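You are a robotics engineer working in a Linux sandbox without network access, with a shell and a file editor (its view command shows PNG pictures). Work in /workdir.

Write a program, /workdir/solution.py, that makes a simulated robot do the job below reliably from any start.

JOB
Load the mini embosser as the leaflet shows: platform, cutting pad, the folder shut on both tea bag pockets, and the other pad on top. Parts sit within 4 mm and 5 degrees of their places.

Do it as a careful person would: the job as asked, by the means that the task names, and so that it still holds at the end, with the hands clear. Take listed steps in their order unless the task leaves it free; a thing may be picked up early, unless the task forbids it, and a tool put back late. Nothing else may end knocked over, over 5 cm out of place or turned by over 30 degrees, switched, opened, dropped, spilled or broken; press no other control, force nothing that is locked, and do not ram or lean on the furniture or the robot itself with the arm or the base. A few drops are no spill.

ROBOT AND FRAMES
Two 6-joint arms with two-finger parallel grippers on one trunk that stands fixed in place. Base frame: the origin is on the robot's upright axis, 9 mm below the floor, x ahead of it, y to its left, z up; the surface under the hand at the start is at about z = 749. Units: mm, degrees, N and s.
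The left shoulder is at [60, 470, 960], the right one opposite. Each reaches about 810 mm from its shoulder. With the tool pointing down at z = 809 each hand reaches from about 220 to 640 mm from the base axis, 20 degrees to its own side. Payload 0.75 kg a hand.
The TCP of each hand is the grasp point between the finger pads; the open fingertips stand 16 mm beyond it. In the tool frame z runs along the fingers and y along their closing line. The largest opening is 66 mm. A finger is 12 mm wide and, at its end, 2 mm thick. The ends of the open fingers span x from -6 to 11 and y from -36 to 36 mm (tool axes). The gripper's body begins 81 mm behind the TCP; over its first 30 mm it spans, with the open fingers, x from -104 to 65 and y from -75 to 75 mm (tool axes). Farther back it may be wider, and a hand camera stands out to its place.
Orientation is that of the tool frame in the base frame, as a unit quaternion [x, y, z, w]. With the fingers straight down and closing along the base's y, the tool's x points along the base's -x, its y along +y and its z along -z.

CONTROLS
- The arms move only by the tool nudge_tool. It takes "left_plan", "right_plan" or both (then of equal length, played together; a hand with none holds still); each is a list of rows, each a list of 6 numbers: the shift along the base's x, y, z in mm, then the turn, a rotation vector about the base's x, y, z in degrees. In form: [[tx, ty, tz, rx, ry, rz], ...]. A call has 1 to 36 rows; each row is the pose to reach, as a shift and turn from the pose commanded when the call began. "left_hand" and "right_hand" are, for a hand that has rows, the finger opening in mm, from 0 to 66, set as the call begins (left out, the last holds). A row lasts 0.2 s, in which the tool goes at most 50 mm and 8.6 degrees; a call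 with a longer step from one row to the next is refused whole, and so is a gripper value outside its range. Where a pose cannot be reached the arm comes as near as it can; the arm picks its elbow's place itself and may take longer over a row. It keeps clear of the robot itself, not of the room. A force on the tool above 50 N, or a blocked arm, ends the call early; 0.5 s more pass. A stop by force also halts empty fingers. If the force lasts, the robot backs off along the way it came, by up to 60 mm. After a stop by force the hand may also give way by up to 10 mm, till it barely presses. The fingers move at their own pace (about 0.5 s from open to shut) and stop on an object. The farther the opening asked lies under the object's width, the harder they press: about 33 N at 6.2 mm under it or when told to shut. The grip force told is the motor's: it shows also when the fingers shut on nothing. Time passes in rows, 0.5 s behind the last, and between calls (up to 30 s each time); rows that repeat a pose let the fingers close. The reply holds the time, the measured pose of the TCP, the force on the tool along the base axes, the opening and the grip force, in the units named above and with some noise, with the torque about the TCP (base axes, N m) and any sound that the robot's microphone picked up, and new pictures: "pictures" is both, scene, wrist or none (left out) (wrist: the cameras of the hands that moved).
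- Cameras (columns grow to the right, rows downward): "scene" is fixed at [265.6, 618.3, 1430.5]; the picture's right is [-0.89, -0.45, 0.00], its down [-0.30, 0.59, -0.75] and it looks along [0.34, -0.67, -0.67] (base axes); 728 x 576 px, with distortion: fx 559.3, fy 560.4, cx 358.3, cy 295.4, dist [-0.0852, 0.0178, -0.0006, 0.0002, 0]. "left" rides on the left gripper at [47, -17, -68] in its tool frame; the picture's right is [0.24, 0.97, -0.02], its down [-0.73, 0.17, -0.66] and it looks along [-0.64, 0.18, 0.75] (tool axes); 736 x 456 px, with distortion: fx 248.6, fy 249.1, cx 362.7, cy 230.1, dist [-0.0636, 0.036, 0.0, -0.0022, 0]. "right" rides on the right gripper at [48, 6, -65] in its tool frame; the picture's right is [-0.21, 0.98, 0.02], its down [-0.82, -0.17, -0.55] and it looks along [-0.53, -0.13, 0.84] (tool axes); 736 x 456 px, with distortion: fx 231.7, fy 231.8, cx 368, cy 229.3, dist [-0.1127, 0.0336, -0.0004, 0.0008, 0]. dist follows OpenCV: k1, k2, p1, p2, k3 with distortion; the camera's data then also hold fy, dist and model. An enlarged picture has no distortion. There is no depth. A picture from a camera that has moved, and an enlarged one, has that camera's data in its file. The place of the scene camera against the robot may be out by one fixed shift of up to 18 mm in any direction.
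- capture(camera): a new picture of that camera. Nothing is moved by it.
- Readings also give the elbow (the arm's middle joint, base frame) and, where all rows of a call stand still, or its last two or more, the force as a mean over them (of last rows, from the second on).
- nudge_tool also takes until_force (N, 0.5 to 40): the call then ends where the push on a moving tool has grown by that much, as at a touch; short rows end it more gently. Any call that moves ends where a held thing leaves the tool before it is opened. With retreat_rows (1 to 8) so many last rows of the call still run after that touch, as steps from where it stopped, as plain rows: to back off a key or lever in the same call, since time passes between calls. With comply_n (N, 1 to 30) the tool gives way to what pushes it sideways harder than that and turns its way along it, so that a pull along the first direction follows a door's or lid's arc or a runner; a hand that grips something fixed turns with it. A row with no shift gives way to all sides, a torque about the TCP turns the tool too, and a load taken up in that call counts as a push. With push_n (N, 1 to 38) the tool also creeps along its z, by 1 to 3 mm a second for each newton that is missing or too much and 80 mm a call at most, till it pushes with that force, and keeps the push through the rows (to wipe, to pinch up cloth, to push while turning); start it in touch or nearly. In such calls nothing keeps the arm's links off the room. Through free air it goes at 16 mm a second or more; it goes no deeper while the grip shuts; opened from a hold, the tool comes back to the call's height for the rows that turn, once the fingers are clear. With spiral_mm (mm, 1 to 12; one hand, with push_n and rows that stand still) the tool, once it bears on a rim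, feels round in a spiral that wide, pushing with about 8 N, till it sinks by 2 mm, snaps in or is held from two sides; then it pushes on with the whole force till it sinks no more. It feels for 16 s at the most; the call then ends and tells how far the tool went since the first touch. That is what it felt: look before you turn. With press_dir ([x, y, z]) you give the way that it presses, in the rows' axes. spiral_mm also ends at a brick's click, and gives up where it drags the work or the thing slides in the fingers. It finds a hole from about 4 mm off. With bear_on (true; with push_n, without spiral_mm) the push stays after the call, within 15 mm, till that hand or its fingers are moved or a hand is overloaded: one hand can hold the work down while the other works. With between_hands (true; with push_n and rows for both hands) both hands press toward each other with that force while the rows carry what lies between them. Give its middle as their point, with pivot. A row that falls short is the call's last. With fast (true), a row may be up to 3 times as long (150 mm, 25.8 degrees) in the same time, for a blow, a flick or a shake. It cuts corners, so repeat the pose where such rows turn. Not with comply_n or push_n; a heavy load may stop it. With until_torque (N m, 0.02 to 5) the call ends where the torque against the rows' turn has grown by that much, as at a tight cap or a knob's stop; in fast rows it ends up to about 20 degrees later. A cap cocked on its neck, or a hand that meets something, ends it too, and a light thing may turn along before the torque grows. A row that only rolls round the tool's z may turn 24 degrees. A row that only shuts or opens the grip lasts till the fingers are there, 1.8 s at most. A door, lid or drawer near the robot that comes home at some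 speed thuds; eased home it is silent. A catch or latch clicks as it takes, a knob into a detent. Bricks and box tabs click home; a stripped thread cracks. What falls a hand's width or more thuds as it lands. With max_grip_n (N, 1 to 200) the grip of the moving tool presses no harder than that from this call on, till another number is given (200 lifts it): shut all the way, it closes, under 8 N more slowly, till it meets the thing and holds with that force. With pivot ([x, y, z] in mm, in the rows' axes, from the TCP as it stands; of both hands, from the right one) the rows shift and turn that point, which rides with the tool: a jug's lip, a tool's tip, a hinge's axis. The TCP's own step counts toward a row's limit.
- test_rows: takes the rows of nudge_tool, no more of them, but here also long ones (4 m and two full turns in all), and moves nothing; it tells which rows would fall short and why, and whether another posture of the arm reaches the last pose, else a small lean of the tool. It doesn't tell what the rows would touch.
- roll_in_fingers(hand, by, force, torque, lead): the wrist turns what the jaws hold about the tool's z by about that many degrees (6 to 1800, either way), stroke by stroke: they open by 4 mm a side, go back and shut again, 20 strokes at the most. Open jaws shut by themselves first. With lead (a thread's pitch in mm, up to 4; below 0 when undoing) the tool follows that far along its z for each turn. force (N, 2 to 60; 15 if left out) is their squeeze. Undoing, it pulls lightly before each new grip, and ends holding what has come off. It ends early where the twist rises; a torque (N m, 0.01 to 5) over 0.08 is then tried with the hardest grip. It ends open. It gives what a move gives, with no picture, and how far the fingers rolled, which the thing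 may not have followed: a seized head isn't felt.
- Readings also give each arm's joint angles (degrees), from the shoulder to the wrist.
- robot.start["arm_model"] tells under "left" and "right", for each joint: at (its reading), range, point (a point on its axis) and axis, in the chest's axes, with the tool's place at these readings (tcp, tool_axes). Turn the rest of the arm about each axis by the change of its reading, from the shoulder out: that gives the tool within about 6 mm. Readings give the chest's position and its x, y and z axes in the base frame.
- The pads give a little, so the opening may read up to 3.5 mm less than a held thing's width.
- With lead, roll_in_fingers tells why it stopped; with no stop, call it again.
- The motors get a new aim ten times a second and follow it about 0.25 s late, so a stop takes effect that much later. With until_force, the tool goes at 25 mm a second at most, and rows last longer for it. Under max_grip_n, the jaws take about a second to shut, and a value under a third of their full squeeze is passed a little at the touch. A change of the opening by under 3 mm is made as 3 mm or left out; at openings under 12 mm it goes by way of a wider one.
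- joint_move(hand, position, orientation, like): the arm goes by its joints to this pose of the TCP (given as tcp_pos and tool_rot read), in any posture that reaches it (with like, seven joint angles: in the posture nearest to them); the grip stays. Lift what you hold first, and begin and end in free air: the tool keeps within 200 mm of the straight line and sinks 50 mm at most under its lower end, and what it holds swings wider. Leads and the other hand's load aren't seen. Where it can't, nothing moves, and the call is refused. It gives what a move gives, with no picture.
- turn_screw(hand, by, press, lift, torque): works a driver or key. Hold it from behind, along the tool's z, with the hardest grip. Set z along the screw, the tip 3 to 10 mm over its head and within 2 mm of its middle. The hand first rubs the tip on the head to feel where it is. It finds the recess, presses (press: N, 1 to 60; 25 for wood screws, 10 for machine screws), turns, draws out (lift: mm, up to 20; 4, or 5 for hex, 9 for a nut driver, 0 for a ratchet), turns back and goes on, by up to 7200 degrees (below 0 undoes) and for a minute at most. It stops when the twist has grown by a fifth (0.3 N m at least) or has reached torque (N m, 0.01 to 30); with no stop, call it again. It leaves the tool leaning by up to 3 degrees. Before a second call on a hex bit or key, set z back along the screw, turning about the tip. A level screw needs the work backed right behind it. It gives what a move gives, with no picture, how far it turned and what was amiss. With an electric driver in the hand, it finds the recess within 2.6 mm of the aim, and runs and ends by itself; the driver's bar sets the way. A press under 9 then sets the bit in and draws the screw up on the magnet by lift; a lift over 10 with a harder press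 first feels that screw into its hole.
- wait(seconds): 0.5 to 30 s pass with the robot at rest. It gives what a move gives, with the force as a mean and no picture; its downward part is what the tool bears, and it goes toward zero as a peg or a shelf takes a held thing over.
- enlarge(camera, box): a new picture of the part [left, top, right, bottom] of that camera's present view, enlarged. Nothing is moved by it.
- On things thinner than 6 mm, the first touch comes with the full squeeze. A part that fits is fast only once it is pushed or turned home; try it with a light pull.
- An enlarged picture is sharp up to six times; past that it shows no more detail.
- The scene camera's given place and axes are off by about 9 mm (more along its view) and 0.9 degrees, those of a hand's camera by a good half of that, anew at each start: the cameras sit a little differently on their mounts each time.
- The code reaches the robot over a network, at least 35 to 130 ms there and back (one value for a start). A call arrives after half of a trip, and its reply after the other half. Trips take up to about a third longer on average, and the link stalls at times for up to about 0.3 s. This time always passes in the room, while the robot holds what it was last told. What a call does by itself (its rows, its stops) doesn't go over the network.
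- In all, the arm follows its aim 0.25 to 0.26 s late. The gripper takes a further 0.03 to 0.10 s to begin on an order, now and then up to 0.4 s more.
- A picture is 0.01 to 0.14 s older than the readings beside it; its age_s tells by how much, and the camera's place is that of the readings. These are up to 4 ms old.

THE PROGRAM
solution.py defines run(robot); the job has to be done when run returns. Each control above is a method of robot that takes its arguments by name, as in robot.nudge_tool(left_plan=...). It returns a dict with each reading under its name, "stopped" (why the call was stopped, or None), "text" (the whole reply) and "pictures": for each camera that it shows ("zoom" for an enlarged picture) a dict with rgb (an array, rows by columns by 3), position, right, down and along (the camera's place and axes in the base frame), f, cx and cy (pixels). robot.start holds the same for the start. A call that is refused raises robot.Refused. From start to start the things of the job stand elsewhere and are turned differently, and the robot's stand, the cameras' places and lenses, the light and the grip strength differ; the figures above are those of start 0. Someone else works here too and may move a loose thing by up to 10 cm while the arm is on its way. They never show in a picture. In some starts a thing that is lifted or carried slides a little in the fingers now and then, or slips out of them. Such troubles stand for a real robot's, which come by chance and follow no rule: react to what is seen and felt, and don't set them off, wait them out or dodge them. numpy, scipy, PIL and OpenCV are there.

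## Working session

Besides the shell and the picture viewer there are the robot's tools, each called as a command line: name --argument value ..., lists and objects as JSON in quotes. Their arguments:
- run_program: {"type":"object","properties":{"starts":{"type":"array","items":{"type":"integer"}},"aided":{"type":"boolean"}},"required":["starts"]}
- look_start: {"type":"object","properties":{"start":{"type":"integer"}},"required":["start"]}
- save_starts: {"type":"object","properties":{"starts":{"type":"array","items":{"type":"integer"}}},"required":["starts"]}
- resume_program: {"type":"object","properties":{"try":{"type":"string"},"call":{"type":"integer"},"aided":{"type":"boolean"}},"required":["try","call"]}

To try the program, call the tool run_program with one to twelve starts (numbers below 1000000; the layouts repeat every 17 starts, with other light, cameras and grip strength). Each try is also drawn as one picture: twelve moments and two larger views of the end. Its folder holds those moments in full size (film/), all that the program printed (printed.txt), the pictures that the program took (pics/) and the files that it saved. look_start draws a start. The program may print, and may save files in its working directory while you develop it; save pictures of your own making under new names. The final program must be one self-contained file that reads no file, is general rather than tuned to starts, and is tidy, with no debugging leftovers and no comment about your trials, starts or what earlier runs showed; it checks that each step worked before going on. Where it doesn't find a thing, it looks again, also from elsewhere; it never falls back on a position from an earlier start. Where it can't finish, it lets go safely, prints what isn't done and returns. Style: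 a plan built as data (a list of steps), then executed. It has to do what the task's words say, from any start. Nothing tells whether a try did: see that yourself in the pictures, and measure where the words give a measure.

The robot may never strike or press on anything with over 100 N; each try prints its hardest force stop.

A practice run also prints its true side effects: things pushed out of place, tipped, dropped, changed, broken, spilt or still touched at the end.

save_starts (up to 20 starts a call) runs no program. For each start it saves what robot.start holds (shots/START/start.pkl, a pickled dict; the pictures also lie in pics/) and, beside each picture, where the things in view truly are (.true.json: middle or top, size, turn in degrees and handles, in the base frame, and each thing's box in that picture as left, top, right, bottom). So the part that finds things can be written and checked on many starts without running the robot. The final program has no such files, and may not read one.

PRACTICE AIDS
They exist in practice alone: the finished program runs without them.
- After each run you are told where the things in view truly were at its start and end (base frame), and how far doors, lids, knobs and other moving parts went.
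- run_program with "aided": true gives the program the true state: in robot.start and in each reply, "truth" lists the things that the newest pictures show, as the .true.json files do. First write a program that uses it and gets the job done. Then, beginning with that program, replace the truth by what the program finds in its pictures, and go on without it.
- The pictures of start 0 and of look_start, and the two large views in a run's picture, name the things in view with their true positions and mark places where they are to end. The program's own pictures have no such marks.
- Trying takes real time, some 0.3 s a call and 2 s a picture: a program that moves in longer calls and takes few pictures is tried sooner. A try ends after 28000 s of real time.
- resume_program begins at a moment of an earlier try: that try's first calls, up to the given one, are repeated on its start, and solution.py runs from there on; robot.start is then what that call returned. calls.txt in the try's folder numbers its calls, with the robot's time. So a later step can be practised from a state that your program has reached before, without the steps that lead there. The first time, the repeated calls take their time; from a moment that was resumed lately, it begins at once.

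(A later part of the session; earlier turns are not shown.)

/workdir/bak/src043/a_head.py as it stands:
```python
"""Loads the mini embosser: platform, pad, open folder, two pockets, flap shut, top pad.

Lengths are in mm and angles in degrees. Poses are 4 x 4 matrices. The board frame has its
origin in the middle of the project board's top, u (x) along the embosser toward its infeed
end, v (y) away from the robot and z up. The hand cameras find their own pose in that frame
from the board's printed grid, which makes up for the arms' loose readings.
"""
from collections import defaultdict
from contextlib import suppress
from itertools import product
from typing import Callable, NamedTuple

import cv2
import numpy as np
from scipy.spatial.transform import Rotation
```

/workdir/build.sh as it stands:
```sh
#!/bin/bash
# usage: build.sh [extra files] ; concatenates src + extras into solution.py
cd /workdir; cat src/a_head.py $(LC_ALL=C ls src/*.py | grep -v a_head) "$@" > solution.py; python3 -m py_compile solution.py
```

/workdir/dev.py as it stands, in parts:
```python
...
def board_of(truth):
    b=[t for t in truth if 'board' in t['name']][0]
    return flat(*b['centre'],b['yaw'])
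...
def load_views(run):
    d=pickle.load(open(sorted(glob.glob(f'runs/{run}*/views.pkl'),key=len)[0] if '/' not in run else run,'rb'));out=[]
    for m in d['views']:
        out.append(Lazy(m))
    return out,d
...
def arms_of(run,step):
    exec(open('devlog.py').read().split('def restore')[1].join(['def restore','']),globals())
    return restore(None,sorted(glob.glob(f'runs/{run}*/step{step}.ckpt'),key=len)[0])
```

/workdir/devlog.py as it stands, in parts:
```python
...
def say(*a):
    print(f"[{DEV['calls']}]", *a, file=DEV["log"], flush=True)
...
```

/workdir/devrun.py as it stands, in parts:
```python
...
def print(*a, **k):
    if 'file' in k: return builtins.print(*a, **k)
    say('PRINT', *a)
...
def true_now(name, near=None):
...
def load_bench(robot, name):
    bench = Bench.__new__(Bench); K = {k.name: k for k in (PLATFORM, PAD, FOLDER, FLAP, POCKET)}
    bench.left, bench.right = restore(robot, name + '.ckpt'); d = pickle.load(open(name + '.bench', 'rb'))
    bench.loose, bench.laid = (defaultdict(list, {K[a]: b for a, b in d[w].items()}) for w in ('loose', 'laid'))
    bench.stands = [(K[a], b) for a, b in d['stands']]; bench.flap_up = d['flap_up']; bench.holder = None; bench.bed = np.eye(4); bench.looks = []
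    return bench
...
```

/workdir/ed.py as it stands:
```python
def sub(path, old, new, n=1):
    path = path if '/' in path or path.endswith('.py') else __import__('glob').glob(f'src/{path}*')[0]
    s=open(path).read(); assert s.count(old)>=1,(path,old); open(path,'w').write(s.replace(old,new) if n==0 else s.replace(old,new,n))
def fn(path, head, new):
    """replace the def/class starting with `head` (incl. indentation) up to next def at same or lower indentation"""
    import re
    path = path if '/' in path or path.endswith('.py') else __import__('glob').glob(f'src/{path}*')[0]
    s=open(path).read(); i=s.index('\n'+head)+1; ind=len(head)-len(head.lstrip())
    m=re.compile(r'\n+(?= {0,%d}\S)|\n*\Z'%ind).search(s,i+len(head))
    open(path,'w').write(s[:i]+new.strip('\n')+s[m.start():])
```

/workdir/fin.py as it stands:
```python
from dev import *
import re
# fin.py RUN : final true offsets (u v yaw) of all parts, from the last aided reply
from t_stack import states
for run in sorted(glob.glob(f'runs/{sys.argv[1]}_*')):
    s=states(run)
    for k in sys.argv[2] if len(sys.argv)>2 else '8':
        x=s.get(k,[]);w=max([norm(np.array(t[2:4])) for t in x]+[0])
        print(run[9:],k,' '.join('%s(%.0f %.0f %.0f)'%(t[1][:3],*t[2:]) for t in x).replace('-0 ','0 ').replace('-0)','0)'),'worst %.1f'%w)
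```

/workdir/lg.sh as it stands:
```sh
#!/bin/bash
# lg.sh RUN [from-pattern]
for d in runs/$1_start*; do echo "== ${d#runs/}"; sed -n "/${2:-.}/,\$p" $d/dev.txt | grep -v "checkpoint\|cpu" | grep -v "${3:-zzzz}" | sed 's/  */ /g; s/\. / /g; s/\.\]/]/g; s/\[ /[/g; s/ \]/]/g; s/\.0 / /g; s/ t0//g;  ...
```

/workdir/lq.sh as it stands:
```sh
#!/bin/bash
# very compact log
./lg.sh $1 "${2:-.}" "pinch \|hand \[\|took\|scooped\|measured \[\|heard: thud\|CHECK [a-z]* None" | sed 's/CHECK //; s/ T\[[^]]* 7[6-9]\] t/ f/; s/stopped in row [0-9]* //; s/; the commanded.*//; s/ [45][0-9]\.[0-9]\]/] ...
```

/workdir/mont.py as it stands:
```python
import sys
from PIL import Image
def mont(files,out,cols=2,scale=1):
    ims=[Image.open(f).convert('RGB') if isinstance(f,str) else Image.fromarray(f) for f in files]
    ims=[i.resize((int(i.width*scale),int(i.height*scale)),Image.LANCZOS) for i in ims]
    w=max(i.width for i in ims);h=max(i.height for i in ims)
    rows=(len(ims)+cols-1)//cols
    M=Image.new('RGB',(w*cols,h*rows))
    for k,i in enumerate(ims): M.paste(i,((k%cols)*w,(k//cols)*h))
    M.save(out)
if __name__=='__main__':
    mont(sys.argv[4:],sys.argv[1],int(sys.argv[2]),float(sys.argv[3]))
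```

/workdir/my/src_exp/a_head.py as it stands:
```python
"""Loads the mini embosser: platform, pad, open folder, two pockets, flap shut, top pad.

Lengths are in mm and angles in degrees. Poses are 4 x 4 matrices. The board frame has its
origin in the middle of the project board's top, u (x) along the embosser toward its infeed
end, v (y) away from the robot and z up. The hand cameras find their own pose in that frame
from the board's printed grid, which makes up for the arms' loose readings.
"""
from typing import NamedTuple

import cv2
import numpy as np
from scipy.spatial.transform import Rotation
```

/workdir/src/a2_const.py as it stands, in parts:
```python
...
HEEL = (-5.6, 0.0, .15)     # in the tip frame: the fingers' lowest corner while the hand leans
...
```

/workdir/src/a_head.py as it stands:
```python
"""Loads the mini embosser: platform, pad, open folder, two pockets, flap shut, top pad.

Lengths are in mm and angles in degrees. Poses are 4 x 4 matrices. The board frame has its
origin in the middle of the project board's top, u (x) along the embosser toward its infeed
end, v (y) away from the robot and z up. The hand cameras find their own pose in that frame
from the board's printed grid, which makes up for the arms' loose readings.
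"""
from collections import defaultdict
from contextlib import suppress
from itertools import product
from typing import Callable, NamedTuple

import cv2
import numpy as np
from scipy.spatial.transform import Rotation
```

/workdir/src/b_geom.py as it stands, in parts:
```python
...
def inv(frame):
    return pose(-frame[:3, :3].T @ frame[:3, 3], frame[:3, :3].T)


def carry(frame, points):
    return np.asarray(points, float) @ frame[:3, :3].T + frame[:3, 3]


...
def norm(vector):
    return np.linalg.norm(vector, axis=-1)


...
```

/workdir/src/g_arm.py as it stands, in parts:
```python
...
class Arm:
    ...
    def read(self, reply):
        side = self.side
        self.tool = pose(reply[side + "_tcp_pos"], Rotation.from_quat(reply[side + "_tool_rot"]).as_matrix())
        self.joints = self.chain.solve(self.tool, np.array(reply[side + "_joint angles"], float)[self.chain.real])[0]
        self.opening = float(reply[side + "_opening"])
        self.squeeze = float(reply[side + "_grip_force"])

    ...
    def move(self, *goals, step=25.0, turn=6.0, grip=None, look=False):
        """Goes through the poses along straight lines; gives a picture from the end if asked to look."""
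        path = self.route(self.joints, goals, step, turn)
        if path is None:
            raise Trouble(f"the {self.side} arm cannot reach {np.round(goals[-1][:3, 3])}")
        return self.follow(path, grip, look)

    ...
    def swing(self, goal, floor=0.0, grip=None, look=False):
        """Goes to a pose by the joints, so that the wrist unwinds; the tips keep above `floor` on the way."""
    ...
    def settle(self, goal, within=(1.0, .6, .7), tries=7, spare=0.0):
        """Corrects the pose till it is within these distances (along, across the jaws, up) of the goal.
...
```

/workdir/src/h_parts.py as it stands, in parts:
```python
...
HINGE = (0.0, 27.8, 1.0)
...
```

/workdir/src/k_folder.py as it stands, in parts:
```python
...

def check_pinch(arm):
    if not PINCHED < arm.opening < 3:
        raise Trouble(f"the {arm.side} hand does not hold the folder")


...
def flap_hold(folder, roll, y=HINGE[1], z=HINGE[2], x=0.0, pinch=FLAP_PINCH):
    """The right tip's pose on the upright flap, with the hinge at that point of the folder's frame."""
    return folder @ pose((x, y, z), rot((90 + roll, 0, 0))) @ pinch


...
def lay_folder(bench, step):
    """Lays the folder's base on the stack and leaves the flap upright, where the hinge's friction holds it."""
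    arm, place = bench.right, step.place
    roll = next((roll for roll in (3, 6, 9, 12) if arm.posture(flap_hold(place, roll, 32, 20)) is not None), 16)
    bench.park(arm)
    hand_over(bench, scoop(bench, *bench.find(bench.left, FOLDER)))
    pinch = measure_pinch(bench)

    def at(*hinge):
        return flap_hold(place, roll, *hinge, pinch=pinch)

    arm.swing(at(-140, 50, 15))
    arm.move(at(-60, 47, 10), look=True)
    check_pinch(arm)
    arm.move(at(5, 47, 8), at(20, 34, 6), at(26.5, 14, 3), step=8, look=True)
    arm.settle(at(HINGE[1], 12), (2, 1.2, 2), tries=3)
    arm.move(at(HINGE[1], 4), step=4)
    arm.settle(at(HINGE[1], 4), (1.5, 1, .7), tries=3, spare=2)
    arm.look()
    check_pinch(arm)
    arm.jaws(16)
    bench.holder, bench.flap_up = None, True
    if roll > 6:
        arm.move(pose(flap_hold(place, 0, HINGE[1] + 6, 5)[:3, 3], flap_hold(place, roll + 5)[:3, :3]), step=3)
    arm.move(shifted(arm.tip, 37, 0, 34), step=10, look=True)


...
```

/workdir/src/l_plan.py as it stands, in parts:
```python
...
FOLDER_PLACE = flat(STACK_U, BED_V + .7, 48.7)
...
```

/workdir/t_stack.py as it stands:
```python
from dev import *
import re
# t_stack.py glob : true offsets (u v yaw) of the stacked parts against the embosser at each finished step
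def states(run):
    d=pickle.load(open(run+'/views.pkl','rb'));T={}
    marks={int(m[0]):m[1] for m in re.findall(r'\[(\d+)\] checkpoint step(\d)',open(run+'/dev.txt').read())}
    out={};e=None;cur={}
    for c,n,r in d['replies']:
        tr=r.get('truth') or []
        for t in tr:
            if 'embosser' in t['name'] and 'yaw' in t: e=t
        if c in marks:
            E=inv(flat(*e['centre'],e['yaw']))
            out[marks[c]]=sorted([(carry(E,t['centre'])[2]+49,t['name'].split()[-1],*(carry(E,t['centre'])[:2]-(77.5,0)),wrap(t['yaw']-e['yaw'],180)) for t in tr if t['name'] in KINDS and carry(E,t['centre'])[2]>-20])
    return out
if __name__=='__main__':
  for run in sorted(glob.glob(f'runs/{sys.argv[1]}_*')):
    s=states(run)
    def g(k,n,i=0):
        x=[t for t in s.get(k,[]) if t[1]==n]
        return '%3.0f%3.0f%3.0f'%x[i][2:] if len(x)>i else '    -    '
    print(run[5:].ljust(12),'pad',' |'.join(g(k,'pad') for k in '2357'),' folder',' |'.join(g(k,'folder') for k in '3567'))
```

resume_program --try "045_start20" --call 142 --aided true

```text
start 20: the program ran to its end; ended at 446 s after 48 calls; force stops 0; side effects: mini flap is still touched; picture: runs/046_start20/film.png
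truly, at the start (base frame, mm): mini platform middle [569.0, -313.0, 755.0], turned 99.0 degrees; mini cutting pad middle [479.0, -320.0, 760.0], turned -88.0 degrees; mini embossing folder middle [339.0, 125.0, 761.0], turned 92.0 degrees; small tea bag pocket middle [349.0, -32.0, 759.0], turned -82.0 degrees; small tea bag pocket middle [356.0, -147.0, 759.0], turned -90.0 degrees; mini cutting pad middle [376.0, -326.0, 760.0], turned -86.0 degrees; mini crank middle [512.0, -6.0, 814.0], turned to -0.0 degrees (shut 0.0, open 360.0); mini folder flap middle [282.0, 123.0, 761.0], turned to 180.0 degrees (shut 0.0, open 180.0); mini embosser middle [535.0, -34.0, 797.0], turned -87.0 degrees; mini roller middle [533.0, -12.0, 767.0], turned to -0.0 degrees (shut 0.0, open 360.0); grey project board middle [463.0, -101.0, 748.0], turned -87.0 degrees
truly, at the end (base frame, mm): mini platform middle [539.0, -112.0, 785.0], turned -87.0 degrees; mini cutting pad middle [549.0, -110.0, 793.0], turned -86.0 degrees; mini embossing folder middle [540.0, -112.0, 798.0], turned -86.0 degrees; small tea bag pocket middle [350.0, -15.0, 759.0], turned -95.0 degrees; small tea bag pocket middle [356.0, -147.0, 759.0], turned -90.0 degrees; mini cutting pad middle [376.0, -326.0, 760.0], turned -86.0 degrees; mini folder flap middle [568.0, -110.0, 832.0], turned to 93.9 degrees (shut 0.0, open 180.0); mini embosser middle [535.0, -34.0, 797.0], turned -87.0 degrees; grey project board middle [463.0, -101.0, 748.0], turned -87.0 degrees; mini crank middle [512.0, -6.0, 814.0], turned to -0.1 degrees (shut 0.0, open 360.0); mini roller middle [533.0, -12.0, 767.0], turned to -0.1 degrees (shut 0.0, open 360.0); leaflet middle [771.0, 14.0, 869.0], turned -101.0 degrees
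truly, parts that move: mini crank turns from 0 (shut) to 360 (open) degrees: -0 at the start, -0.1 to -0 on the way, -0.1 at the end; mini folder flap turns from 0 (shut) to 180 (open) degrees: 180 at the start, 93.9 to 180 on the way, 93.9 at the end; mini roller turns from 0 (shut) to 360 (open) degrees: -0 at the start, -0.1 to -0 on the way, -0.1 at the end
```

```bash
cd /workdir && ./lg.sh 046 measured
```

```text
== 046_start20
[36] measured [7.7 3.1 -0 0 -0 1] [-67.7 -51.3 98.3] -0.5 t45 T[-67 -50 99] t 180.0
[39] (-30, 47, 9) T[15 74 45] 1 T[23 46 70] 1 t87 T[24 45 127] t 174.0
[40] (-20, 47, 9) T[15 75 45] 1 T[23 51 71] 1 t77 T[23 56 128] t 163.6
[41] (-10, 47, 8) T[14 82 45] 1 T[23 60 71] 1 t74 T[22 66 128] t 161.0
[42] (0, 47, 8) T[14 85 45] 1 T[24 67 72] 1 t67 T[23 76 127] t 153.1
[43] (5, 47, 8) T[14 85 45] 1 T[23 70 72] 1 t65 T[22 81 127] t 151.3
[44] (12, 41, 7) T[14 85 45] 1 T[22 73 69] 0 t52 T[22 89 121] t 139.2
[45] (20, 34, 6) T[14 84 45] 1 T[21 75 66] 0 t42 T[21 96 115] t 128.6
[46] (23, 24, 5) T[14 85 45] 1 T[20 76 60] 1 t30 T[20 100 104] t 117.0
[47] (26.5, 14, 3) T[14 85 45] 1 T[19 76 54] 0 t18 T[18 103 93] t 105.1
[48] (27.8, 4, 0) T[13 85 45] 1 T[15 76 50] 1 t7 T[14 104 84] t 93.9
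```

```bash
cd /workdir && tail -12 runs/046_start20/calls.txt | cut -c1-60 | head -3; grep checkpoint runs/046_start20/dev.txt
cat > x1.py <<'E'

RESUME = '/workdir/runs/046_start20/held2'
def resumed(robot):
    bench = load_bench(robot, RESUME)
    arm, place, roll = bench.right, FOLDER_PLACE, 3
    pinch = pickle.load(open('/workdir/runs/046_start20/pinch.pkl', 'rb'))
    at = lambda *hinge: flap_hold(place, roll, *hinge, pinch=pinch)
    for dz in (0, -3, -5):
        for h in ((-60, 25, 8), (-14, 25, 8), (-22, 45, 6), (-12, 56, 4), (10, 50, 3), (20, 46.5, 2), (28, 41, 1), (32, 33, 0), (31, 14, 0), (27.8, 12, 0), (27.8, 7, 0)):
            arm.move(at(h[0], h[1] + dz, h[2]), step=8)
            say(h[:2], true_now('pad', place), true_now('embossing folder'), true_now('flap'))
        arm.move(at(27, 30), at(15, 65), at(-70, 65), step=8)
E
./build.sh devlog.py devrun.py x1.py
```

```text
179 429.4 s nudge_tool
180 431.5 s nudge_tool
181 433.6 s nudge_tool
[38] checkpoint held2
```

resume_program --try "046_start20" --call 180 --aided true

```text
start 20: the program ran to its end; ended at 503 s after 36 calls; force stops 0; side effects: mini flap is still touched; picture: runs/047_start20/film.png
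truly, at the start (base frame, mm): mini platform middle [569.0, -313.0, 755.0], turned 99.0 degrees; mini cutting pad middle [479.0, -320.0, 760.0], turned -88.0 degrees; mini embossing folder middle [339.0, 125.0, 761.0], turned 92.0 degrees; small tea bag pocket middle [349.0, -32.0, 759.0], turned -82.0 degrees; small tea bag pocket middle [356.0, -147.0, 759.0], turned -90.0 degrees; mini cutting pad middle [376.0, -326.0, 760.0], turned -86.0 degrees; mini crank middle [512.0, -6.0, 814.0], turned to -0.0 degrees (shut 0.0, open 360.0); mini folder flap middle [282.0, 123.0, 761.0], turned to 180.0 degrees (shut 0.0, open 180.0); mini embosser middle [535.0, -34.0, 797.0], turned -87.0 degrees; mini roller middle [533.0, -12.0, 767.0], turned to -0.0 degrees (shut 0.0, open 360.0); grey project board middle [463.0, -101.0, 748.0], turned -87.0 degrees
truly, at the end (base frame, mm): mini platform middle [539.0, -111.0, 785.0], turned -87.0 degrees; mini cutting pad middle [541.0, -110.0, 793.0], turned -87.0 degrees; mini embossing folder middle [470.0, -121.0, 838.0], turned -87.0 degrees; small tea bag pocket middle [350.0, -15.0, 759.0], turned -95.0 degrees; small tea bag pocket middle [363.0, -102.0, 754.0], turned -118.0 degrees; mini cutting pad middle [376.0, -326.0, 760.0], turned -86.0 degrees; mini folder flap middle [470.0, -120.0, 895.0], turned to 174.8 degrees (shut 0.0, open 180.0); grey project board middle [463.0, -101.0, 748.0], turned -87.0 degrees; mini crank middle [512.0, -6.0, 814.0], turned to -0.3 degrees (shut 0.0, open 360.0); mini embosser middle [535.0, -34.0, 797.0], turned -87.0 degrees; mini roller middle [533.0, -12.0, 767.0], turned to -0.3 degrees (shut 0.0, open 360.0); leaflet middle [771.0, 14.0, 869.0], turned -101.0 degrees
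truly, parts that move: mini crank turns from 0 (shut) to 360 (open) degrees: -0 at the start, -0.3 to -0 on the way, -0.3 at the end; mini folder flap turns from 0 (shut) to 180 (open) degrees: 180 at the start, 88.7 to 180 on the way, 174.8 at the end; mini roller turns from 0 (shut) to 360 (open) degrees: -0 at the start, -0.3 to -0 on the way, -0.3 at the end
```

```bash
cd /workdir && ./lg.sh 047
```

```text
== 047_start20
[1] (-60, 25) T[15 74 45] 1 T[29 19 48] 1 t92 T[28 17 105] t 178.0
[2] (-14, 25) T[15 74 45] 0 T[28 49 54] 1 t59 T[26 62 108] t 145.7
[3] (-22, 45) T[15 75 45] 1 T[28 49 66] 1 t79 T[27 54 123] t 165.8
[4] (-12, 56) T[14 75 45] 0 T[25 61 80] 1 t82 T[23 63 137] t 169.0
[5] (10, 50) T[14 75 45] 0 T[23 83 76] 0 t80 T[22 86 132] t 166.2
[6] (20, 46.5) T[14 75 45] 0 T[23 86 73] 0 t64 T[22 97 128] t 150.6
[7] (28, 41) T[14 75 45] 0 T[22 88 71] 1 t53 T[20 103 123] t 139.1
[8] (32, 33) T[14 75 45] 0 T[21 89 67] 0 t40 T[19 109 115] t 126.5
[9] (31, 14) T[14 75 45] 0 T[21 80 56] 0 t14 T[20 107 93] t 100.9
[10] (27.8, 12) T[14 75 45] 0 T[21 77 55] 0 t13 T[19 104 92] t 100.0
[11] (27.8, 7) T[14 75 45] 0 T[20 75 53] 1 t8 T[19 103 87] t 94.6
[13] (-60, 25) T[14 75 45] 0 T[28 18 44] 1 t89 T[27 17 101] t 175.5
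[14] (-14, 25) T[14 75 45] 0 T[28 48 52] 1 t57 T[27 62 106] t 144.3
[15] (-22, 45) T[14 76 45] 0 T[29 51 65] 0 t77 T[27 55 121] t 163.4
[16] (-12, 56) T[14 76 45] 0 T[24 61 78] 1 t81 T[23 63 135] t 167.7
[17] (10, 50) T[14 76 45] 0 T[22 79 75] 1 t73 T[22 86 131] t 160.0
[18] (20, 46.5) T[14 76 45] 0 T[23 82 72] 0 t57 T[22 96 125] t 144.1
[19] (28, 41) T[14 76 45] 0 T[23 87 69] 1 t47 T[22 105 120] t 133.9
[20] (32, 33) T[14 76 45] 0 T[22 86 65] 0 t36 T[21 108 111] t 122.5
[21] (31, 14) T[14 76 45] 0 T[20 80 55] 0 t14 T[20 108 93] t 100.7
[22] (27.8, 12) T[14 76 45] 0 T[20 74 53] 1 t9 T[18 102 87] t 95.4
[23] (27.8, 7) T[14 76 45] 0 T[21 76 52] 0 t7 T[20 104 86] t 93.5
[25] (-60, 25) T[14 76 45] 0 T[28 16 42] 1 t88 T[27 16 99] t 174.9
[26] (-14, 25) T[14 76 45] 0 T[28 48 51] 1 t56 T[26 62 104] t 142.6
[27] (-22, 45) T[14 77 45] 0 T[27 51 63] 0 t77 T[26 56 120] t 163.4
[28] (-12, 56) T[13 77 45] 0 T[24 58 75] 1 t80 T[23 62 132] t 166.4
[29] (10, 50) T[13 77 45] 0 T[24 74 73] 0 t63 T[23 86 128] t 150.2
[30] (20, 46.5) T[13 77 45] 0 T[22 81 71] 0 t53 T[22 96 123] t 139.8
[31] (28, 41) T[13 77 45] 0 T[21 85 68] 0 t45 T[20 104 118] t 131.6
[32] (32, 33) T[13 77 45] 0 T[19 85 64] 1 t34 T[19 108 109] t 120.2
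[33] (31, 14) T[13 77 45] 0 T[21 79 54] 1 t12 T[20 106 90] t 98.3
[34] (27.8, 12) T[13 77 45] 0 T[20 76 53] 1 t10 T[19 104 88] t 96.4
[35] (27.8, 7) T[13 77 45] 0 T[21 74 49] 0 t2 T[20 103 81] t 88.7
```

```bash
cd /workdir && python3 - <<'E'
from ed import *
s=open('src/k_folder.py').read()
i=s.index('    arm.swing(at(-140');j=s.index('    arm.settle(at(HINGE[1], 12)')
s=s[:i]+'''    arm.swing(at(-140, 50, 15))
    arm.move(at(-60, 25, 8), look=True)
    check_pinch(arm)
    arm.move(*(at(*hinge) for hinge in HINGE_WAY[:3]), step=8)
    arm.settle(at(*HINGE_WAY[2]), (3, 3, 1.5), tries=2)
    arm.move(*(at(*hinge) for hinge in HINGE_WAY[3:]), step=6, look=True)
'''+s[j:]
s=s.replace('''

def check_pinch''','''# The hinge's way (y, z, x) as the folder is laid. The rail bends the hanging base back; then the base's free edge
# comes down on top of the pad, whose edge it would otherwise push along.
HINGE_WAY = ((-21, 25, 8), (-30, 48, 6), (-14, 56, 4), (8, 50, 3), (18, 46, 2), (26, 41, 1), (30, 33, 0), (29, 14, 0))


def check_pinch''',1).replace('line\n\n# The hinge','line\n# The hinge')
s=s.replace('flap_hold(place, roll, 32, 20)','flap_hold(place, roll, 33, 25)')
open('src/k_folder.py','w').write(s)
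E
head -14 src/k_folder.py | tail -11; sed -i 's/w=max(\[norm(np.array(t\[2:4\]))/x=[(t[0],t[1],t[2]-31.4*np.sign(t[2])*(t[1]=="pocket"),*t[3:]) for t in x];w=max([norm(np.array(t[2:4]))/' fin.py; ./build.sh devlog.py devrun.py
```

```text
# The right hand's pose when it pinches the flap, seen from the hinge with y along the flap.
FLAP_PINCH = turned((-90, 0, 0)) @ tip_pose((30, 2, 36), 0, 47)
PINCHED = .45          # the least opening that the jaws read with half of the folder between them
PINCH_SLIP = 5.0        # how far the base slides out of the fingers as they turn it into their line
# The hinge's way (y, z, x) as the folder is laid. The rail bends the hanging base back; then the base's free edge
# comes down on top of the pad, whose edge it would otherwise push along.
HINGE_WAY = ((-21, 25, 8), (-30, 48, 6), (-14, 56, 4), (8, 50, 3), (18, 46, 2), (26, 41, 1), (30, 33, 0), (29, 14, 0))


def check_pinch(arm):
    if not PINCHED < arm.opening < 3:
```

run_program --starts '[10,20,22,23,24,25]' --aided true

```text
start 10: the program ran to its end; ended at 346 s after 163 calls; force stops 0; side effects: none; picture: runs/048_start10/film.png
truly, at the start (base frame, mm): mini platform middle [619.0, -230.0, 758.0], turned 84.0 degrees; mini cutting pad middle [526.0, -232.0, 763.0], turned -86.0 degrees; mini embossing folder middle [374.0, 210.0, 765.0], turned 86.0 degrees; small tea bag pocket middle [389.0, 52.0, 762.0], turned -80.0 degrees; small tea bag pocket middle [398.0, -62.0, 762.0], turned -88.0 degrees; mini cutting pad middle [423.0, -241.0, 763.0], turned -84.0 degrees; mini folder flap middle [317.0, 215.0, 765.0], turned to 180.0 degrees (shut 0.0, open 180.0); mini crank middle [551.0, 83.0, 818.0], turned to -0.0 degrees (shut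 0.0, open 360.0); mini embosser middle [574.0, 55.0, 800.0], turned -85.0 degrees; mini roller middle [572.0, 78.0, 771.0], turned to -0.0 degrees (shut 0.0, open 360.0); grey project board middle [505.0, -13.0, 751.0], turned -85.0 degrees
truly, at the end (base frame, mm): mini platform middle [580.0, -22.0, 788.0], turned -85.0 degrees; mini cutting pad middle [583.0, -24.0, 797.0], turned -85.0 degrees; mini embossing folder middle [374.0, 210.0, 765.0], turned 86.0 degrees; small tea bag pocket middle [389.0, 52.0, 762.0], turned -80.0 degrees; small tea bag pocket middle [400.0, -49.0, 762.0], turned -98.0 degrees; mini cutting pad middle [423.0, -241.0, 763.0], turned -84.0 degrees; mini folder flap middle [317.0, 215.0, 765.0], turned to 180.0 degrees (shut 0.0, open 180.0); grey project board middle [505.0, -13.0, 751.0], turned -85.0 degrees; mini embosser middle [574.0, 55.0, 800.0], turned -85.0 degrees; leaflet middle [787.0, 131.0, 872.0], turned -90.0 degrees
truly, parts that move: mini folder flap turns from 0 (shut) to 180 (open) degrees: 180 at the start, 180 to 180 on the way, 180 at the end; mini crank turns from 0 (shut) to 360 (open) degrees: -0 at the start, -0.1 to -0 on the way, -0.1 at the end; mini roller turns from 0 (shut) to 360 (open) degrees: -0 at the start, -0.1 to -0 on the way, -0.1 at the end

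start 20: the program ran to its end; ended at 584 s after 267 calls; force stops 0; side effects: none; picture: runs/048_start20/film.png
truly, at the start (base frame, mm): mini platform middle [569.0, -313.0, 755.0], turned 99.0 degrees; mini cutting pad middle [479.0, -320.0, 760.0], turned -88.0 degrees; mini embossing folder middle [339.0, 125.0, 761.0], turned 92.0 degrees; small tea bag pocket middle [349.0, -32.0, 759.0], turned -82.0 degrees; small tea bag pocket middle [356.0, -147.0, 759.0], turned -90.0 degrees; mini cutting pad middle [376.0, -326.0, 760.0], turned -86.0 degrees; mini crank middle [512.0, -6.0, 814.0], turned to -0.0 degrees (shut 0.0, open 360.0); mini folder flap middle [282.0, 123.0, 761.0], turned to 180.0 degrees (shut 0.0, open 180.0); mini embosser middle [535.0, -34.0, 797.0], turned -87.0 degrees; mini roller middle [533.0, -12.0, 767.0], turned to -0.0 degrees (shut 0.0, open 360.0); grey project board middle [463.0, -101.0, 748.0], turned -87.0 degrees
truly, at the end (base frame, mm): mini platform middle [539.0, -111.0, 785.0], turned -86.0 degrees; mini cutting pad middle [539.0, -110.0, 793.0], turned -86.0 degrees; mini embossing folder middle [539.0, -111.0, 796.0], turned -87.0 degrees; small tea bag pocket middle [536.0, -79.0, 797.0], turned -85.0 degrees; small tea bag pocket middle [540.0, -143.0, 797.0], turned -86.0 degrees; mini cutting pad middle [539.0, -112.0, 802.0], turned -86.0 degrees; mini folder flap middle [539.0, -111.0, 799.0], turned to -0.0 degrees (shut 0.0, open 180.0); grey project board middle [463.0, -101.0, 748.0], turned -87.0 degrees; mini crank middle [512.0, -7.0, 814.0], turned to -0.2 degrees (shut 0.0, open 360.0); mini embosser middle [535.0, -34.0, 797.0], turned -87.0 degrees
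truly, parts that move: mini crank turns from 0 (shut) to 360 (open) degrees: -0 at the start, -0.2 to -0 on the way, -0.2 at the end; mini folder flap turns from 0 (shut) to 180 (open) degrees: 180 at the start, -0 to 180 on the way, -0 at the end; mini roller turns from 0 (shut) to 360 (open) degrees: -0 at the start, -0.2 to -0 on the way, -0.2 at the end

start 22: the program ran to its end; ended at 443 s after 201 calls; force stops 0; side effects: none; picture: runs/048_start22/film.png
truly, at the start (base frame, mm): mini platform middle [443.0, -326.0, 750.0], turned -95.0 degrees; mini cutting pad middle [364.0, -317.0, 754.0], turned -93.0 degrees; mini embossing folder middle [259.0, 142.0, 756.0], turned -92.0 degrees; small tea bag pocket middle [260.0, -18.0, 753.0], turned -87.0 degrees; small tea bag pocket middle [257.0, -133.0, 753.0], turned -95.0 degrees; mini cutting pad middle [261.0, -314.0, 754.0], turned -91.0 degrees; mini crank middle [425.0, -7.0, 809.0], turned to -0.0 degrees (shut 0.0, open 360.0); mini folder flap middle [316.0, 140.0, 756.0], turned to 180.0 degrees (shut 0.0, open 180.0); mini embosser middle [445.0, -37.0, 792.0], turned -92.0 degrees; mini roller middle [445.0, -14.0, 762.0], turned to -0.0 degrees (shut 0.0, open 360.0); grey project board middle [368.0, -97.0, 743.0], turned -92.0 degrees; leaflet middle [664.0, -143.0, 863.0], turned -90.0 degrees
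truly, at the end (base frame, mm): mini platform middle [441.0, -113.0, 780.0], turned -92.0 degrees; mini cutting pad middle [442.0, -113.0, 788.0], turned -92.0 degrees; mini embossing folder middle [440.0, -115.0, 790.0], turned -92.0 degrees; small tea bag pocket middle [440.0, -85.0, 792.0], turned -92.0 degrees; small tea bag pocket middle [439.0, -145.0, 792.0], turned -92.0 degrees; mini cutting pad middle [441.0, -113.0, 797.0], turned -92.0 degrees; mini folder flap middle [440.0, -115.0, 794.0], turned to -0.0 degrees (shut 0.0, open 180.0); grey project board middle [368.0, -97.0, 743.0], turned -92.0 degrees; mini crank middle [425.0, -7.0, 809.0], turned to -0.1 degrees (shut 0.0, open 360.0); mini embosser middle [445.0, -37.0, 792.0], turned -92.0 degrees; leaflet middle [664.0, -143.0, 863.0], turned -90.0 degrees
truly, parts that move: mini crank turns from 0 (shut) to 360 (open) degrees: -0 at the start, -0.1 to -0 on the way, -0.1 at the end; mini folder flap turns from 0 (shut) to 180 (open) degrees: 180 at the start, -0 to 180 on the way, -0 at the end; mini roller turns from 0 (shut) to 360 (open) degrees: -0 at the start, -0.1 to -0 on the way, -0.1 at the end

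start 23: the program ran to its end; ended at 676 s after 309 calls; force stops 0; side effects: none; picture: runs/048_start23/film.png
truly, at the start (base frame, mm): mini platform middle [502.0, -410.0, 758.0], turned 81.0 degrees; mini cutting pad middle [417.0, -393.0, 763.0], turned -97.0 degrees; mini embossing folder middle [351.0, 73.0, 764.0], turned 84.0 degrees; small tea bag pocket middle [336.0, -88.0, 762.0], turned -91.0 degrees; small tea bag pocket middle [324.0, -202.0, 762.0], turned -99.0 degrees; mini cutting pad middle [315.0, -382.0, 763.0], turned -95.0 degrees; mini folder flap middle [295.0, 78.0, 764.0], turned to 180.0 degrees (shut 0.0, open 180.0); mini crank middle [501.0, -88.0, 817.0], turned to -0.0 degrees (shut 0.0, open 360.0); mini embosser middle [518.0, -120.0, 800.0], turned -96.0 degrees; mini roller middle [521.0, -97.0, 770.0], turned to -0.0 degrees (shut 0.0, open 360.0); grey project board middle [437.0, -174.0, 751.0], turned -96.0 degrees
truly, at the end (base frame, mm): mini platform middle [510.0, -197.0, 788.0], turned -96.0 degrees; mini cutting pad middle [510.0, -197.0, 796.0], turned -95.0 degrees; mini embossing folder middle [509.0, -197.0, 799.0], turned -96.0 degrees; small tea bag pocket middle [512.0, -164.0, 800.0], turned -94.0 degrees; small tea bag pocket middle [507.0, -227.0, 800.0], turned -95.0 degrees; mini cutting pad middle [510.0, -196.0, 805.0], turned -96.0 degrees; mini folder flap middle [509.0, -197.0, 802.0], turned to -0.0 degrees (shut 0.0, open 180.0); grey project board middle [437.0, -174.0, 751.0], turned -96.0 degrees; mini crank middle [501.0, -88.0, 817.0], turned to -0.2 degrees (shut 0.0, open 360.0); mini embosser middle [519.0, -119.0, 800.0], turned -96.0 degrees; mini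 roller middle [521.0, -97.0, 770.0], turned to -0.2 degrees (shut 0.0, open 360.0)
truly, parts that move: mini folder flap turns from 0 (shut) to 180 (open) degrees: 180 at the start, -0 to 180 on the way, -0 at the end; mini crank turns from 0 (shut) to 360 (open) degrees: -0 at the start, -0.2 to -0 on the way, -0.2 at the end; mini roller turns from 0 (shut) to 360 (open) degrees: -0 at the start, -0.2 to -0 on the way, -0.2 at the end

start 24: the program ran to its end; ended at 482 s after 223 calls; force stops 0; side effects: none; picture: runs/048_start24/film.png
truly, at the start (base frame, mm): mini platform middle [566.0, -318.0, 758.0], turned 80.0 degrees; mini cutting pad middle [480.0, -308.0, 763.0], turned -93.0 degrees; mini embossing folder middle [379.0, 147.0, 765.0], turned 91.0 degrees; small tea bag pocket middle [378.0, -9.0, 762.0], turned -87.0 degrees; small tea bag pocket middle [374.0, -124.0, 762.0], turned -95.0 degrees; mini cutting pad middle [377.0, -304.0, 763.0], turned -91.0 degrees; mini folder flap middle [322.0, 147.0, 765.0], turned to 180.0 degrees (shut 0.0, open 180.0); mini crank middle [543.0, 2.0, 818.0], turned to -0.0 degrees (shut 0.0, open 360.0); mini embosser middle [563.0, -28.0, 800.0], turned -92.0 degrees; mini roller middle [563.0, -6.0, 771.0], turned to -0.0 degrees (shut 0.0, open 360.0); grey project board middle [485.0, -88.0, 751.0], turned -92.0 degrees
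truly, at the end (base frame, mm): mini platform middle [559.0, -108.0, 788.0], turned -92.0 degrees; mini cutting pad middle [559.0, -106.0, 796.0], turned -92.0 degrees; mini embossing folder middle [559.0, -106.0, 799.0], turned -92.0 degrees; small tea bag pocket middle [558.0, -75.0, 801.0], turned -91.0 degrees; small tea bag pocket middle [557.0, -137.0, 801.0], turned -90.0 degrees; mini cutting pad middle [559.0, -105.0, 805.0], turned -92.0 degrees; mini folder flap middle [559.0, -106.0, 803.0], turned to -0.0 degrees (shut 0.0, open 180.0); grey project board middle [485.0, -89.0, 751.0], turned -92.0 degrees; mini crank middle [542.0, 1.0, 818.0], turned to -0.2 degrees (shut 0.0, open 360.0); mini embosser middle [562.0, -29.0, 800.0], turned -92.0 degrees
truly, parts that move: mini folder flap turns from 0 (shut) to 180 (open) degrees: 180 at the start, -0 to 180 on the way, -0 at the end; mini crank turns from 0 (shut) to 360 (open) degrees: -0 at the start, -0.2 to -0 on the way, -0.2 at the end; mini roller turns from 0 (shut) to 360 (open) degrees: -0 at the start, -0.2 to -0 on the way, -0.2 at the end

start 25: the program ran to its end; ended at 491 s after 231 calls; force stops 0; side effects: none; picture: runs/048_start25/film.png
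truly, at the start (base frame, mm): mini platform middle [656.0, -372.0, 762.0], turned -68.0 degrees; mini cutting pad middle [506.0, -302.0, 767.0], turned -89.0 degrees; mini embossing folder middle [368.0, 149.0, 769.0], turned -102.0 degrees; small tea bag pocket middle [383.0, -11.0, 766.0], turned -83.0 degrees; small tea bag pocket middle [387.0, -126.0, 766.0], turned -91.0 degrees; mini cutting pad middle [403.0, -306.0, 767.0], turned -87.0 degrees; mini folder flap middle [424.0, 137.0, 769.0], turned to 180.0 degrees (shut 0.0, open 180.0); mini crank middle [546.0, 11.0, 822.0], turned to -0.0 degrees (shut 0.0, open 360.0); mini embosser middle [568.0, -17.0, 805.0], turned -88.0 degrees; mini roller middle [567.0, 5.0, 775.0], turned to -0.0 degrees (shut 0.0, open 360.0); grey project board middle [495.0, -82.0, 756.0], turned -88.0 degrees
truly, at the end (base frame, mm): mini platform middle [570.0, -94.0, 792.0], turned -88.0 degrees; mini cutting pad middle [570.0, -93.0, 801.0], turned -88.0 degrees; mini embossing folder middle [570.0, -94.0, 803.0], turned -89.0 degrees; small tea bag pocket middle [569.0, -63.0, 805.0], turned -90.0 degrees; small tea bag pocket middle [573.0, -126.0, 805.0], turned -87.0 degrees; mini cutting pad middle [570.0, -94.0, 809.0], turned -88.0 degrees; mini folder flap middle [570.0, -94.0, 807.0], turned to -0.0 degrees (shut 0.0, open 180.0); grey project board middle [495.0, -83.0, 756.0], turned -88.0 degrees; mini crank middle [546.0, 11.0, 822.0], turned to -0.2 degrees (shut 0.0, open 360.0); mini embosser middle [568.0, -18.0, 805.0], turned -88.0 degrees; leaflet middle [809.0, -62.0, 876.0], turned -84.0 degrees
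truly, parts that move: mini folder flap turns from 0 (shut) to 180 (open) degrees: 180 at the start, -0 to 180 on the way, -0 at the end; mini crank turns from 0 (shut) to 360 (open) degrees: -0 at the start, -0.2 to -0 on the way, -0.2 at the end; mini roller turns from 0 (shut) to 360 (open) degrees: -0 at the start, -0.2 to -0 on the way, -0.2 at the end
```

```bash
cd /workdir; python3 fin.py 048 38; ./lq.sh 048 | sed 's/|\[[0-9]*\] \(platform\|pad\|folder\|flap\) \[[^|]*//g'
```

```text
start10 3  worst 0.0
start10 8  worst 0.0
start20 3 pla(0 0 1) pad(0 -1 1) fol(0 0 1) worst 1.1
start20 8 pla(0 0 1) pad(-1 0 1) fol(0 0 0) poc(-1 -1 2) poc(0 -1 1) pad(1 0 1) worst 1.8
start22 3 pla(-1 -1 0) pad(-1 0 0) fol(1 -1 1) worst 1.9
start22 8 pla(-1 -1 0) pad(-1 0 0) fol(1 -2 0) poc(2 -3 0) poc(-1 -2 0) pad(-1 -1 0) worst 3.9
start23 3 pla(1 0 0) pad(1 -1 0) fol(1 -2 0) worst 2.1
start23 8 pla(1 -1 0) pad(1 -1 1) fol(1 -2 0) poc(-1 -2 2) poc(0 -1 1) pad(0 -1 0) worst 2.3
start24 3 pla(2 0 0) pad(0 1 0) fol(0 0 0) worst 1.6
start24 8 pla(2 0 0) pad(0 0 0) fol(0 0 0) poc(0 -2 1) poc(-1 -1 2) pad(-1 0 0) worst 2.4
start25 3 pla(-1 -1 0) pad(-2 0 0) fol(-1 0 -1) worst 2.5
start25 8 pla(-1 -1 0) pad(-2 -1 0) fol(-1 -1 -1) poc(-1 -1 -2) poc(-1 1 1) pad(-1 -1 0) worst 2.6

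== 048_start10|[83] P the fingers do not hold the pad|[93] pad None T[197 1 11] -1 t3 |[106] P the fingers do not hold the pad|[116] pad None T[196 1 11] -1 t3 |[141] P the pad lies where it cannot be taken|[148] P the pad lies where it cannot be taken|[155] P the pad lies where it cannot be taken|[162] P a pad on the platform; the open folder on the pad; the inner pocket in|
== 048_start20|[52] !! (right hand): the held thing left the tool|[52] P the right arm was stopped: (right hand): the held thing left the tool; the c|[107] P the folder is no longer where it was|[184] pocket [-17.3 73.1] 2.2 T[-18 73] 3 f 92.4 |[206] pocket [46.7 74.4] 1 T[46 75] 1 f 92.4 |
== 048_start22|[125] pocket [-14.3 72.8] -0.1 T[-15 73] 0 f 92.2 |[150] pocket [45.7 73.8] 0.4 T[45 74] 1 f 92.2 |
== 048_start23|[58] !! (right hand): the held thing left the tool|[58] P the right arm was stopped: (right hand): the held thing left the tool; the |[97] !! (right hand): the held thing left the tool|[98] P the fingers do not hold the pad|[108] pad None T[219 2 11] -1 |[118] !! (right hand): the held thing left the tool|[118] P the right arm was stopped: (right hand): the held thing left the tool|[128] pad None T[218 1 11] -1 |[228] pocket [-16.9 72.5] 1.9 T[-18 73] 2 f 91.2 |[253] pocket [45.5 74] 1.4 T[45 74] 1 f 91.2 |[269] P the pad is no longer where it was|[277] pad None T[15 75] 0 |[287] !! (right hand): the held thing left the tool|
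== 048_start24|[157] pocket [-15.5 73.3] 1.3 T[-16 74] 1 f 90.1 |[176] pocket [46.5 73.9] 1.6 T[46 74] 2 f 90.1 |
== 048_start25|[144] pocket [-16.7 75.4] -1.6 T[-16 76] -2 f 91.6 |[163] pocket [46.6 76.3] 0.9 T[47 76] 1 f 91.6 |[187] P the fingers do not hold the pad|[197] pad None T[14 76] 0 |
```

```bash
cd /workdir; cat > tj.py <<'E'
from dev import *
# tj.py RUN from to name : jaws and nearest part per call
V,d=load_views(sys.argv[1]);B=inv(board_of(d['start']['truth']));L,R=arms_of(sys.argv[1],1)
for c,n,r in d['replies']:
    if int(sys.argv[2])<=c<=int(sys.argv[3]) and 'right_opening' in r:
        R.read(r);h=carry(R.tip,HEEL)
        t=min([t for t in r['truth'] if sys.argv[4] in t['name']],key=lambda t:norm(carry(B,t['centre'])-h))
        print(c,r['right_opening'],r['right_grip_force'],'h',*h.round().astype(int),'T',*carry(B,t['centre']).round().astype(int),'t%d'%t['tilt'],'STOP'*bool(r['stopped']),end=' ; ')
print()
E
python3 tj.py 048_start10 74 84 pad; python3 tj.py 048_start10 100 107 pad;python3 tj.py 048_start10 123 137 pad; echo; python3 tj.py 048_start23 92 99 pad; python3 tj.py 048_start23 114 119 pad;python3 tj.py 048_start23 285 292 pad; echo; python3 tj.py 048_start25 181 188 pad;  python3 tj.py 045_start20 85 90 pad; grep "CHECK c" runs/048_start10/dev.txt | tail -2
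```

```text
74 66.1 0.0 h 235 3 61 T 220 2 12 t0  ; 75 66.1 0.0 h 223 1 38 T 220 2 12 t0  ; 76 66.1 0.0 h 224 2 28 T 220 2 12 t0  ; 78 66.1 0.1 h 225 4 17 T 220 2 12 t0  ; 80 66.1 0.1 h 225 3 5 T 220 2 12 t0  ; 81 58.0 2.1 h 225 5 5 T 220 4 12 t0  ; 82 58.0 2.8 h 225 8 37 T 220 7 39 t0  ; 83 57.1 0.1 h 45 -32 67 T 197 1 11 t3  ; 84 57.1 0.0 h 224 5 28 T 197 1 11 t3  ; 
101 66.1 0.0 h 203 4 6 T 197 1 11 t3  ; 102 66.1 0.0 h 201 -1 3 T 197 1 11 t3  ; 103 66.1 0.1 h 202 3 6 T 197 1 11 t3  ; 104 66.1 0.0 h 202 1 5 T 197 1 11 t3  ; 105 58.0 2.3 h 202 1 5 T 197 0 11 t3  ; 106 57.1 0.1 h 202 2 35 T 196 1 11 t3  ; 107 57.1 0.0 h 203 2 29 T 196 1 11 t3  ; 
124 66.1 0.0 h 197 0 4 T 196 1 11 t3  ; 125 66.1 0.0 h 197 5 7 T 196 1 11 t3  ; 126 66.1 0.0 h 198 2 6 T 196 1 11 t3  ; 127 58.0 1.7 h 198 1 5 T 196 0 11 t2  ; 128 58.0 2.0 h 199 -1 35 T 196 -2 36 t3  ; 129 58.0 1.9 h 46 -31 69 T 42 -32 70 t3  ; 130 58.0 2.3 h 26 77 72 T 24 76 73 t13  ; 131 58.0 2.4 h 20 76 60 T 18 76 61 t13  ; 133 58.0 2.4 h 19 77 56 T 16 77 57 t13  ; 134 58.0 1.6 h 20 74 49 T 17 73 54 t12  ; 135 58.0 2.2 h 20 75 49 T 17 74 53 t12  ; 136 58.0 2.0 h 20 77 53 T 18 76 56 t12  ; 137 58.0 2.1 h 20 78 55 T 17 77 57 t13  ; 

92 66.0 0.0 h 224 2 14 T 220 3 12 t0  ; 93 66.0 0.1 h 225 3 17 T 220 3 12 t0  ; 95 66.0 0.0 h 224 2 6 T 220 3 12 t0  ; 96 66.0 0.1 h 225 3 4 T 220 3 12 t0  ; 97 57.2 1.5 h 225 4 4 T 219 2 11 t2 STOP ; 98 58.0 0.1 h 224 2 33 T 219 2 11 t0  ; 99 58.0 0.1 h 226 4 26 T 219 2 11 t0  ; 
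114 66.0 0.0 h 224 1 15 T 219 2 11 t0  ; 116 66.0 0.1 h 224 1 5 T 219 2 11 t0  ; 117 57.7 2.8 h 224 2 5 T 219 3 11 t0  ; 118 55.9 0.1 h 224 0 35 T 218 1 11 t0 STOP ; 119 55.9 0.1 h 224 1 26 T 218 1 11 t0  ; 
285 66.0 0.0 h 224 -98 6 T 220 -100 12 t0  ; 286 66.0 0.1 h 225 -101 4 T 220 -100 12 t0  ; 287 57.7 2.6 h 225 -101 4 T 220 -102 12 t0 STOP ; 288 58.0 3.3 h 224 -106 31 T 219 -106 36 t2  ; 289 58.0 3.7 h 39 -32 85 T 35 -33 89 t3  ; 290 58.0 3.6 h 30 74 75 T 24 74 80 t3  ; 291 58.0 2.9 h 18 76 63 T 12 76 68 t3  ; 

181 65.5 0.2 h 224 -101 17 T 221 -100 11 t0  ; 182 65.5 0.2 h 225 -99 17 T 221 -100 11 t0  ; 184 65.5 0.0 h 225 -99 4 T 221 -100 11 t0  ; 185 56.2 2.3 h 225 -100 4 T 220 -100 10 t0  ; 186 55.8 2.0 h 225 -100 4 T 219 -100 8 t0  ; 187 55.0 0.1 h 225 -101 34 T 219 -102 11 t0  ; 188 55.0 0.2 h 225 -100 26 T 219 -102 11 t0  ; 
85 66.1 0.0 h 224 4 7 T 220 5 12 t0  ; 86 66.1 0.0 h 224 3 4 T 220 5 12 t0  ; 87 57.7 2.7 h 224 2 4 T 219 4 11 t0  ; 88 58.0 3.4 h 224 2 34 T 219 3 37 t1  ; 89 57.1 0.1 h 153 -10 46 T 191 -2 7 t7 STOP ; 90 57.1 0.1 h 225 0 23 T 191 -2 7 t7  ; 
[155] CHECK cutting pad [17.  77.5 46.7] 0.8 t0 TRUE[18. 77. 46.] 0.0 t0   
[162] CHECK cutting pad [17.5 77.5 46.7] 0.8 t0 TRUE[18. 77. 46.] 0.0 t0   
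```

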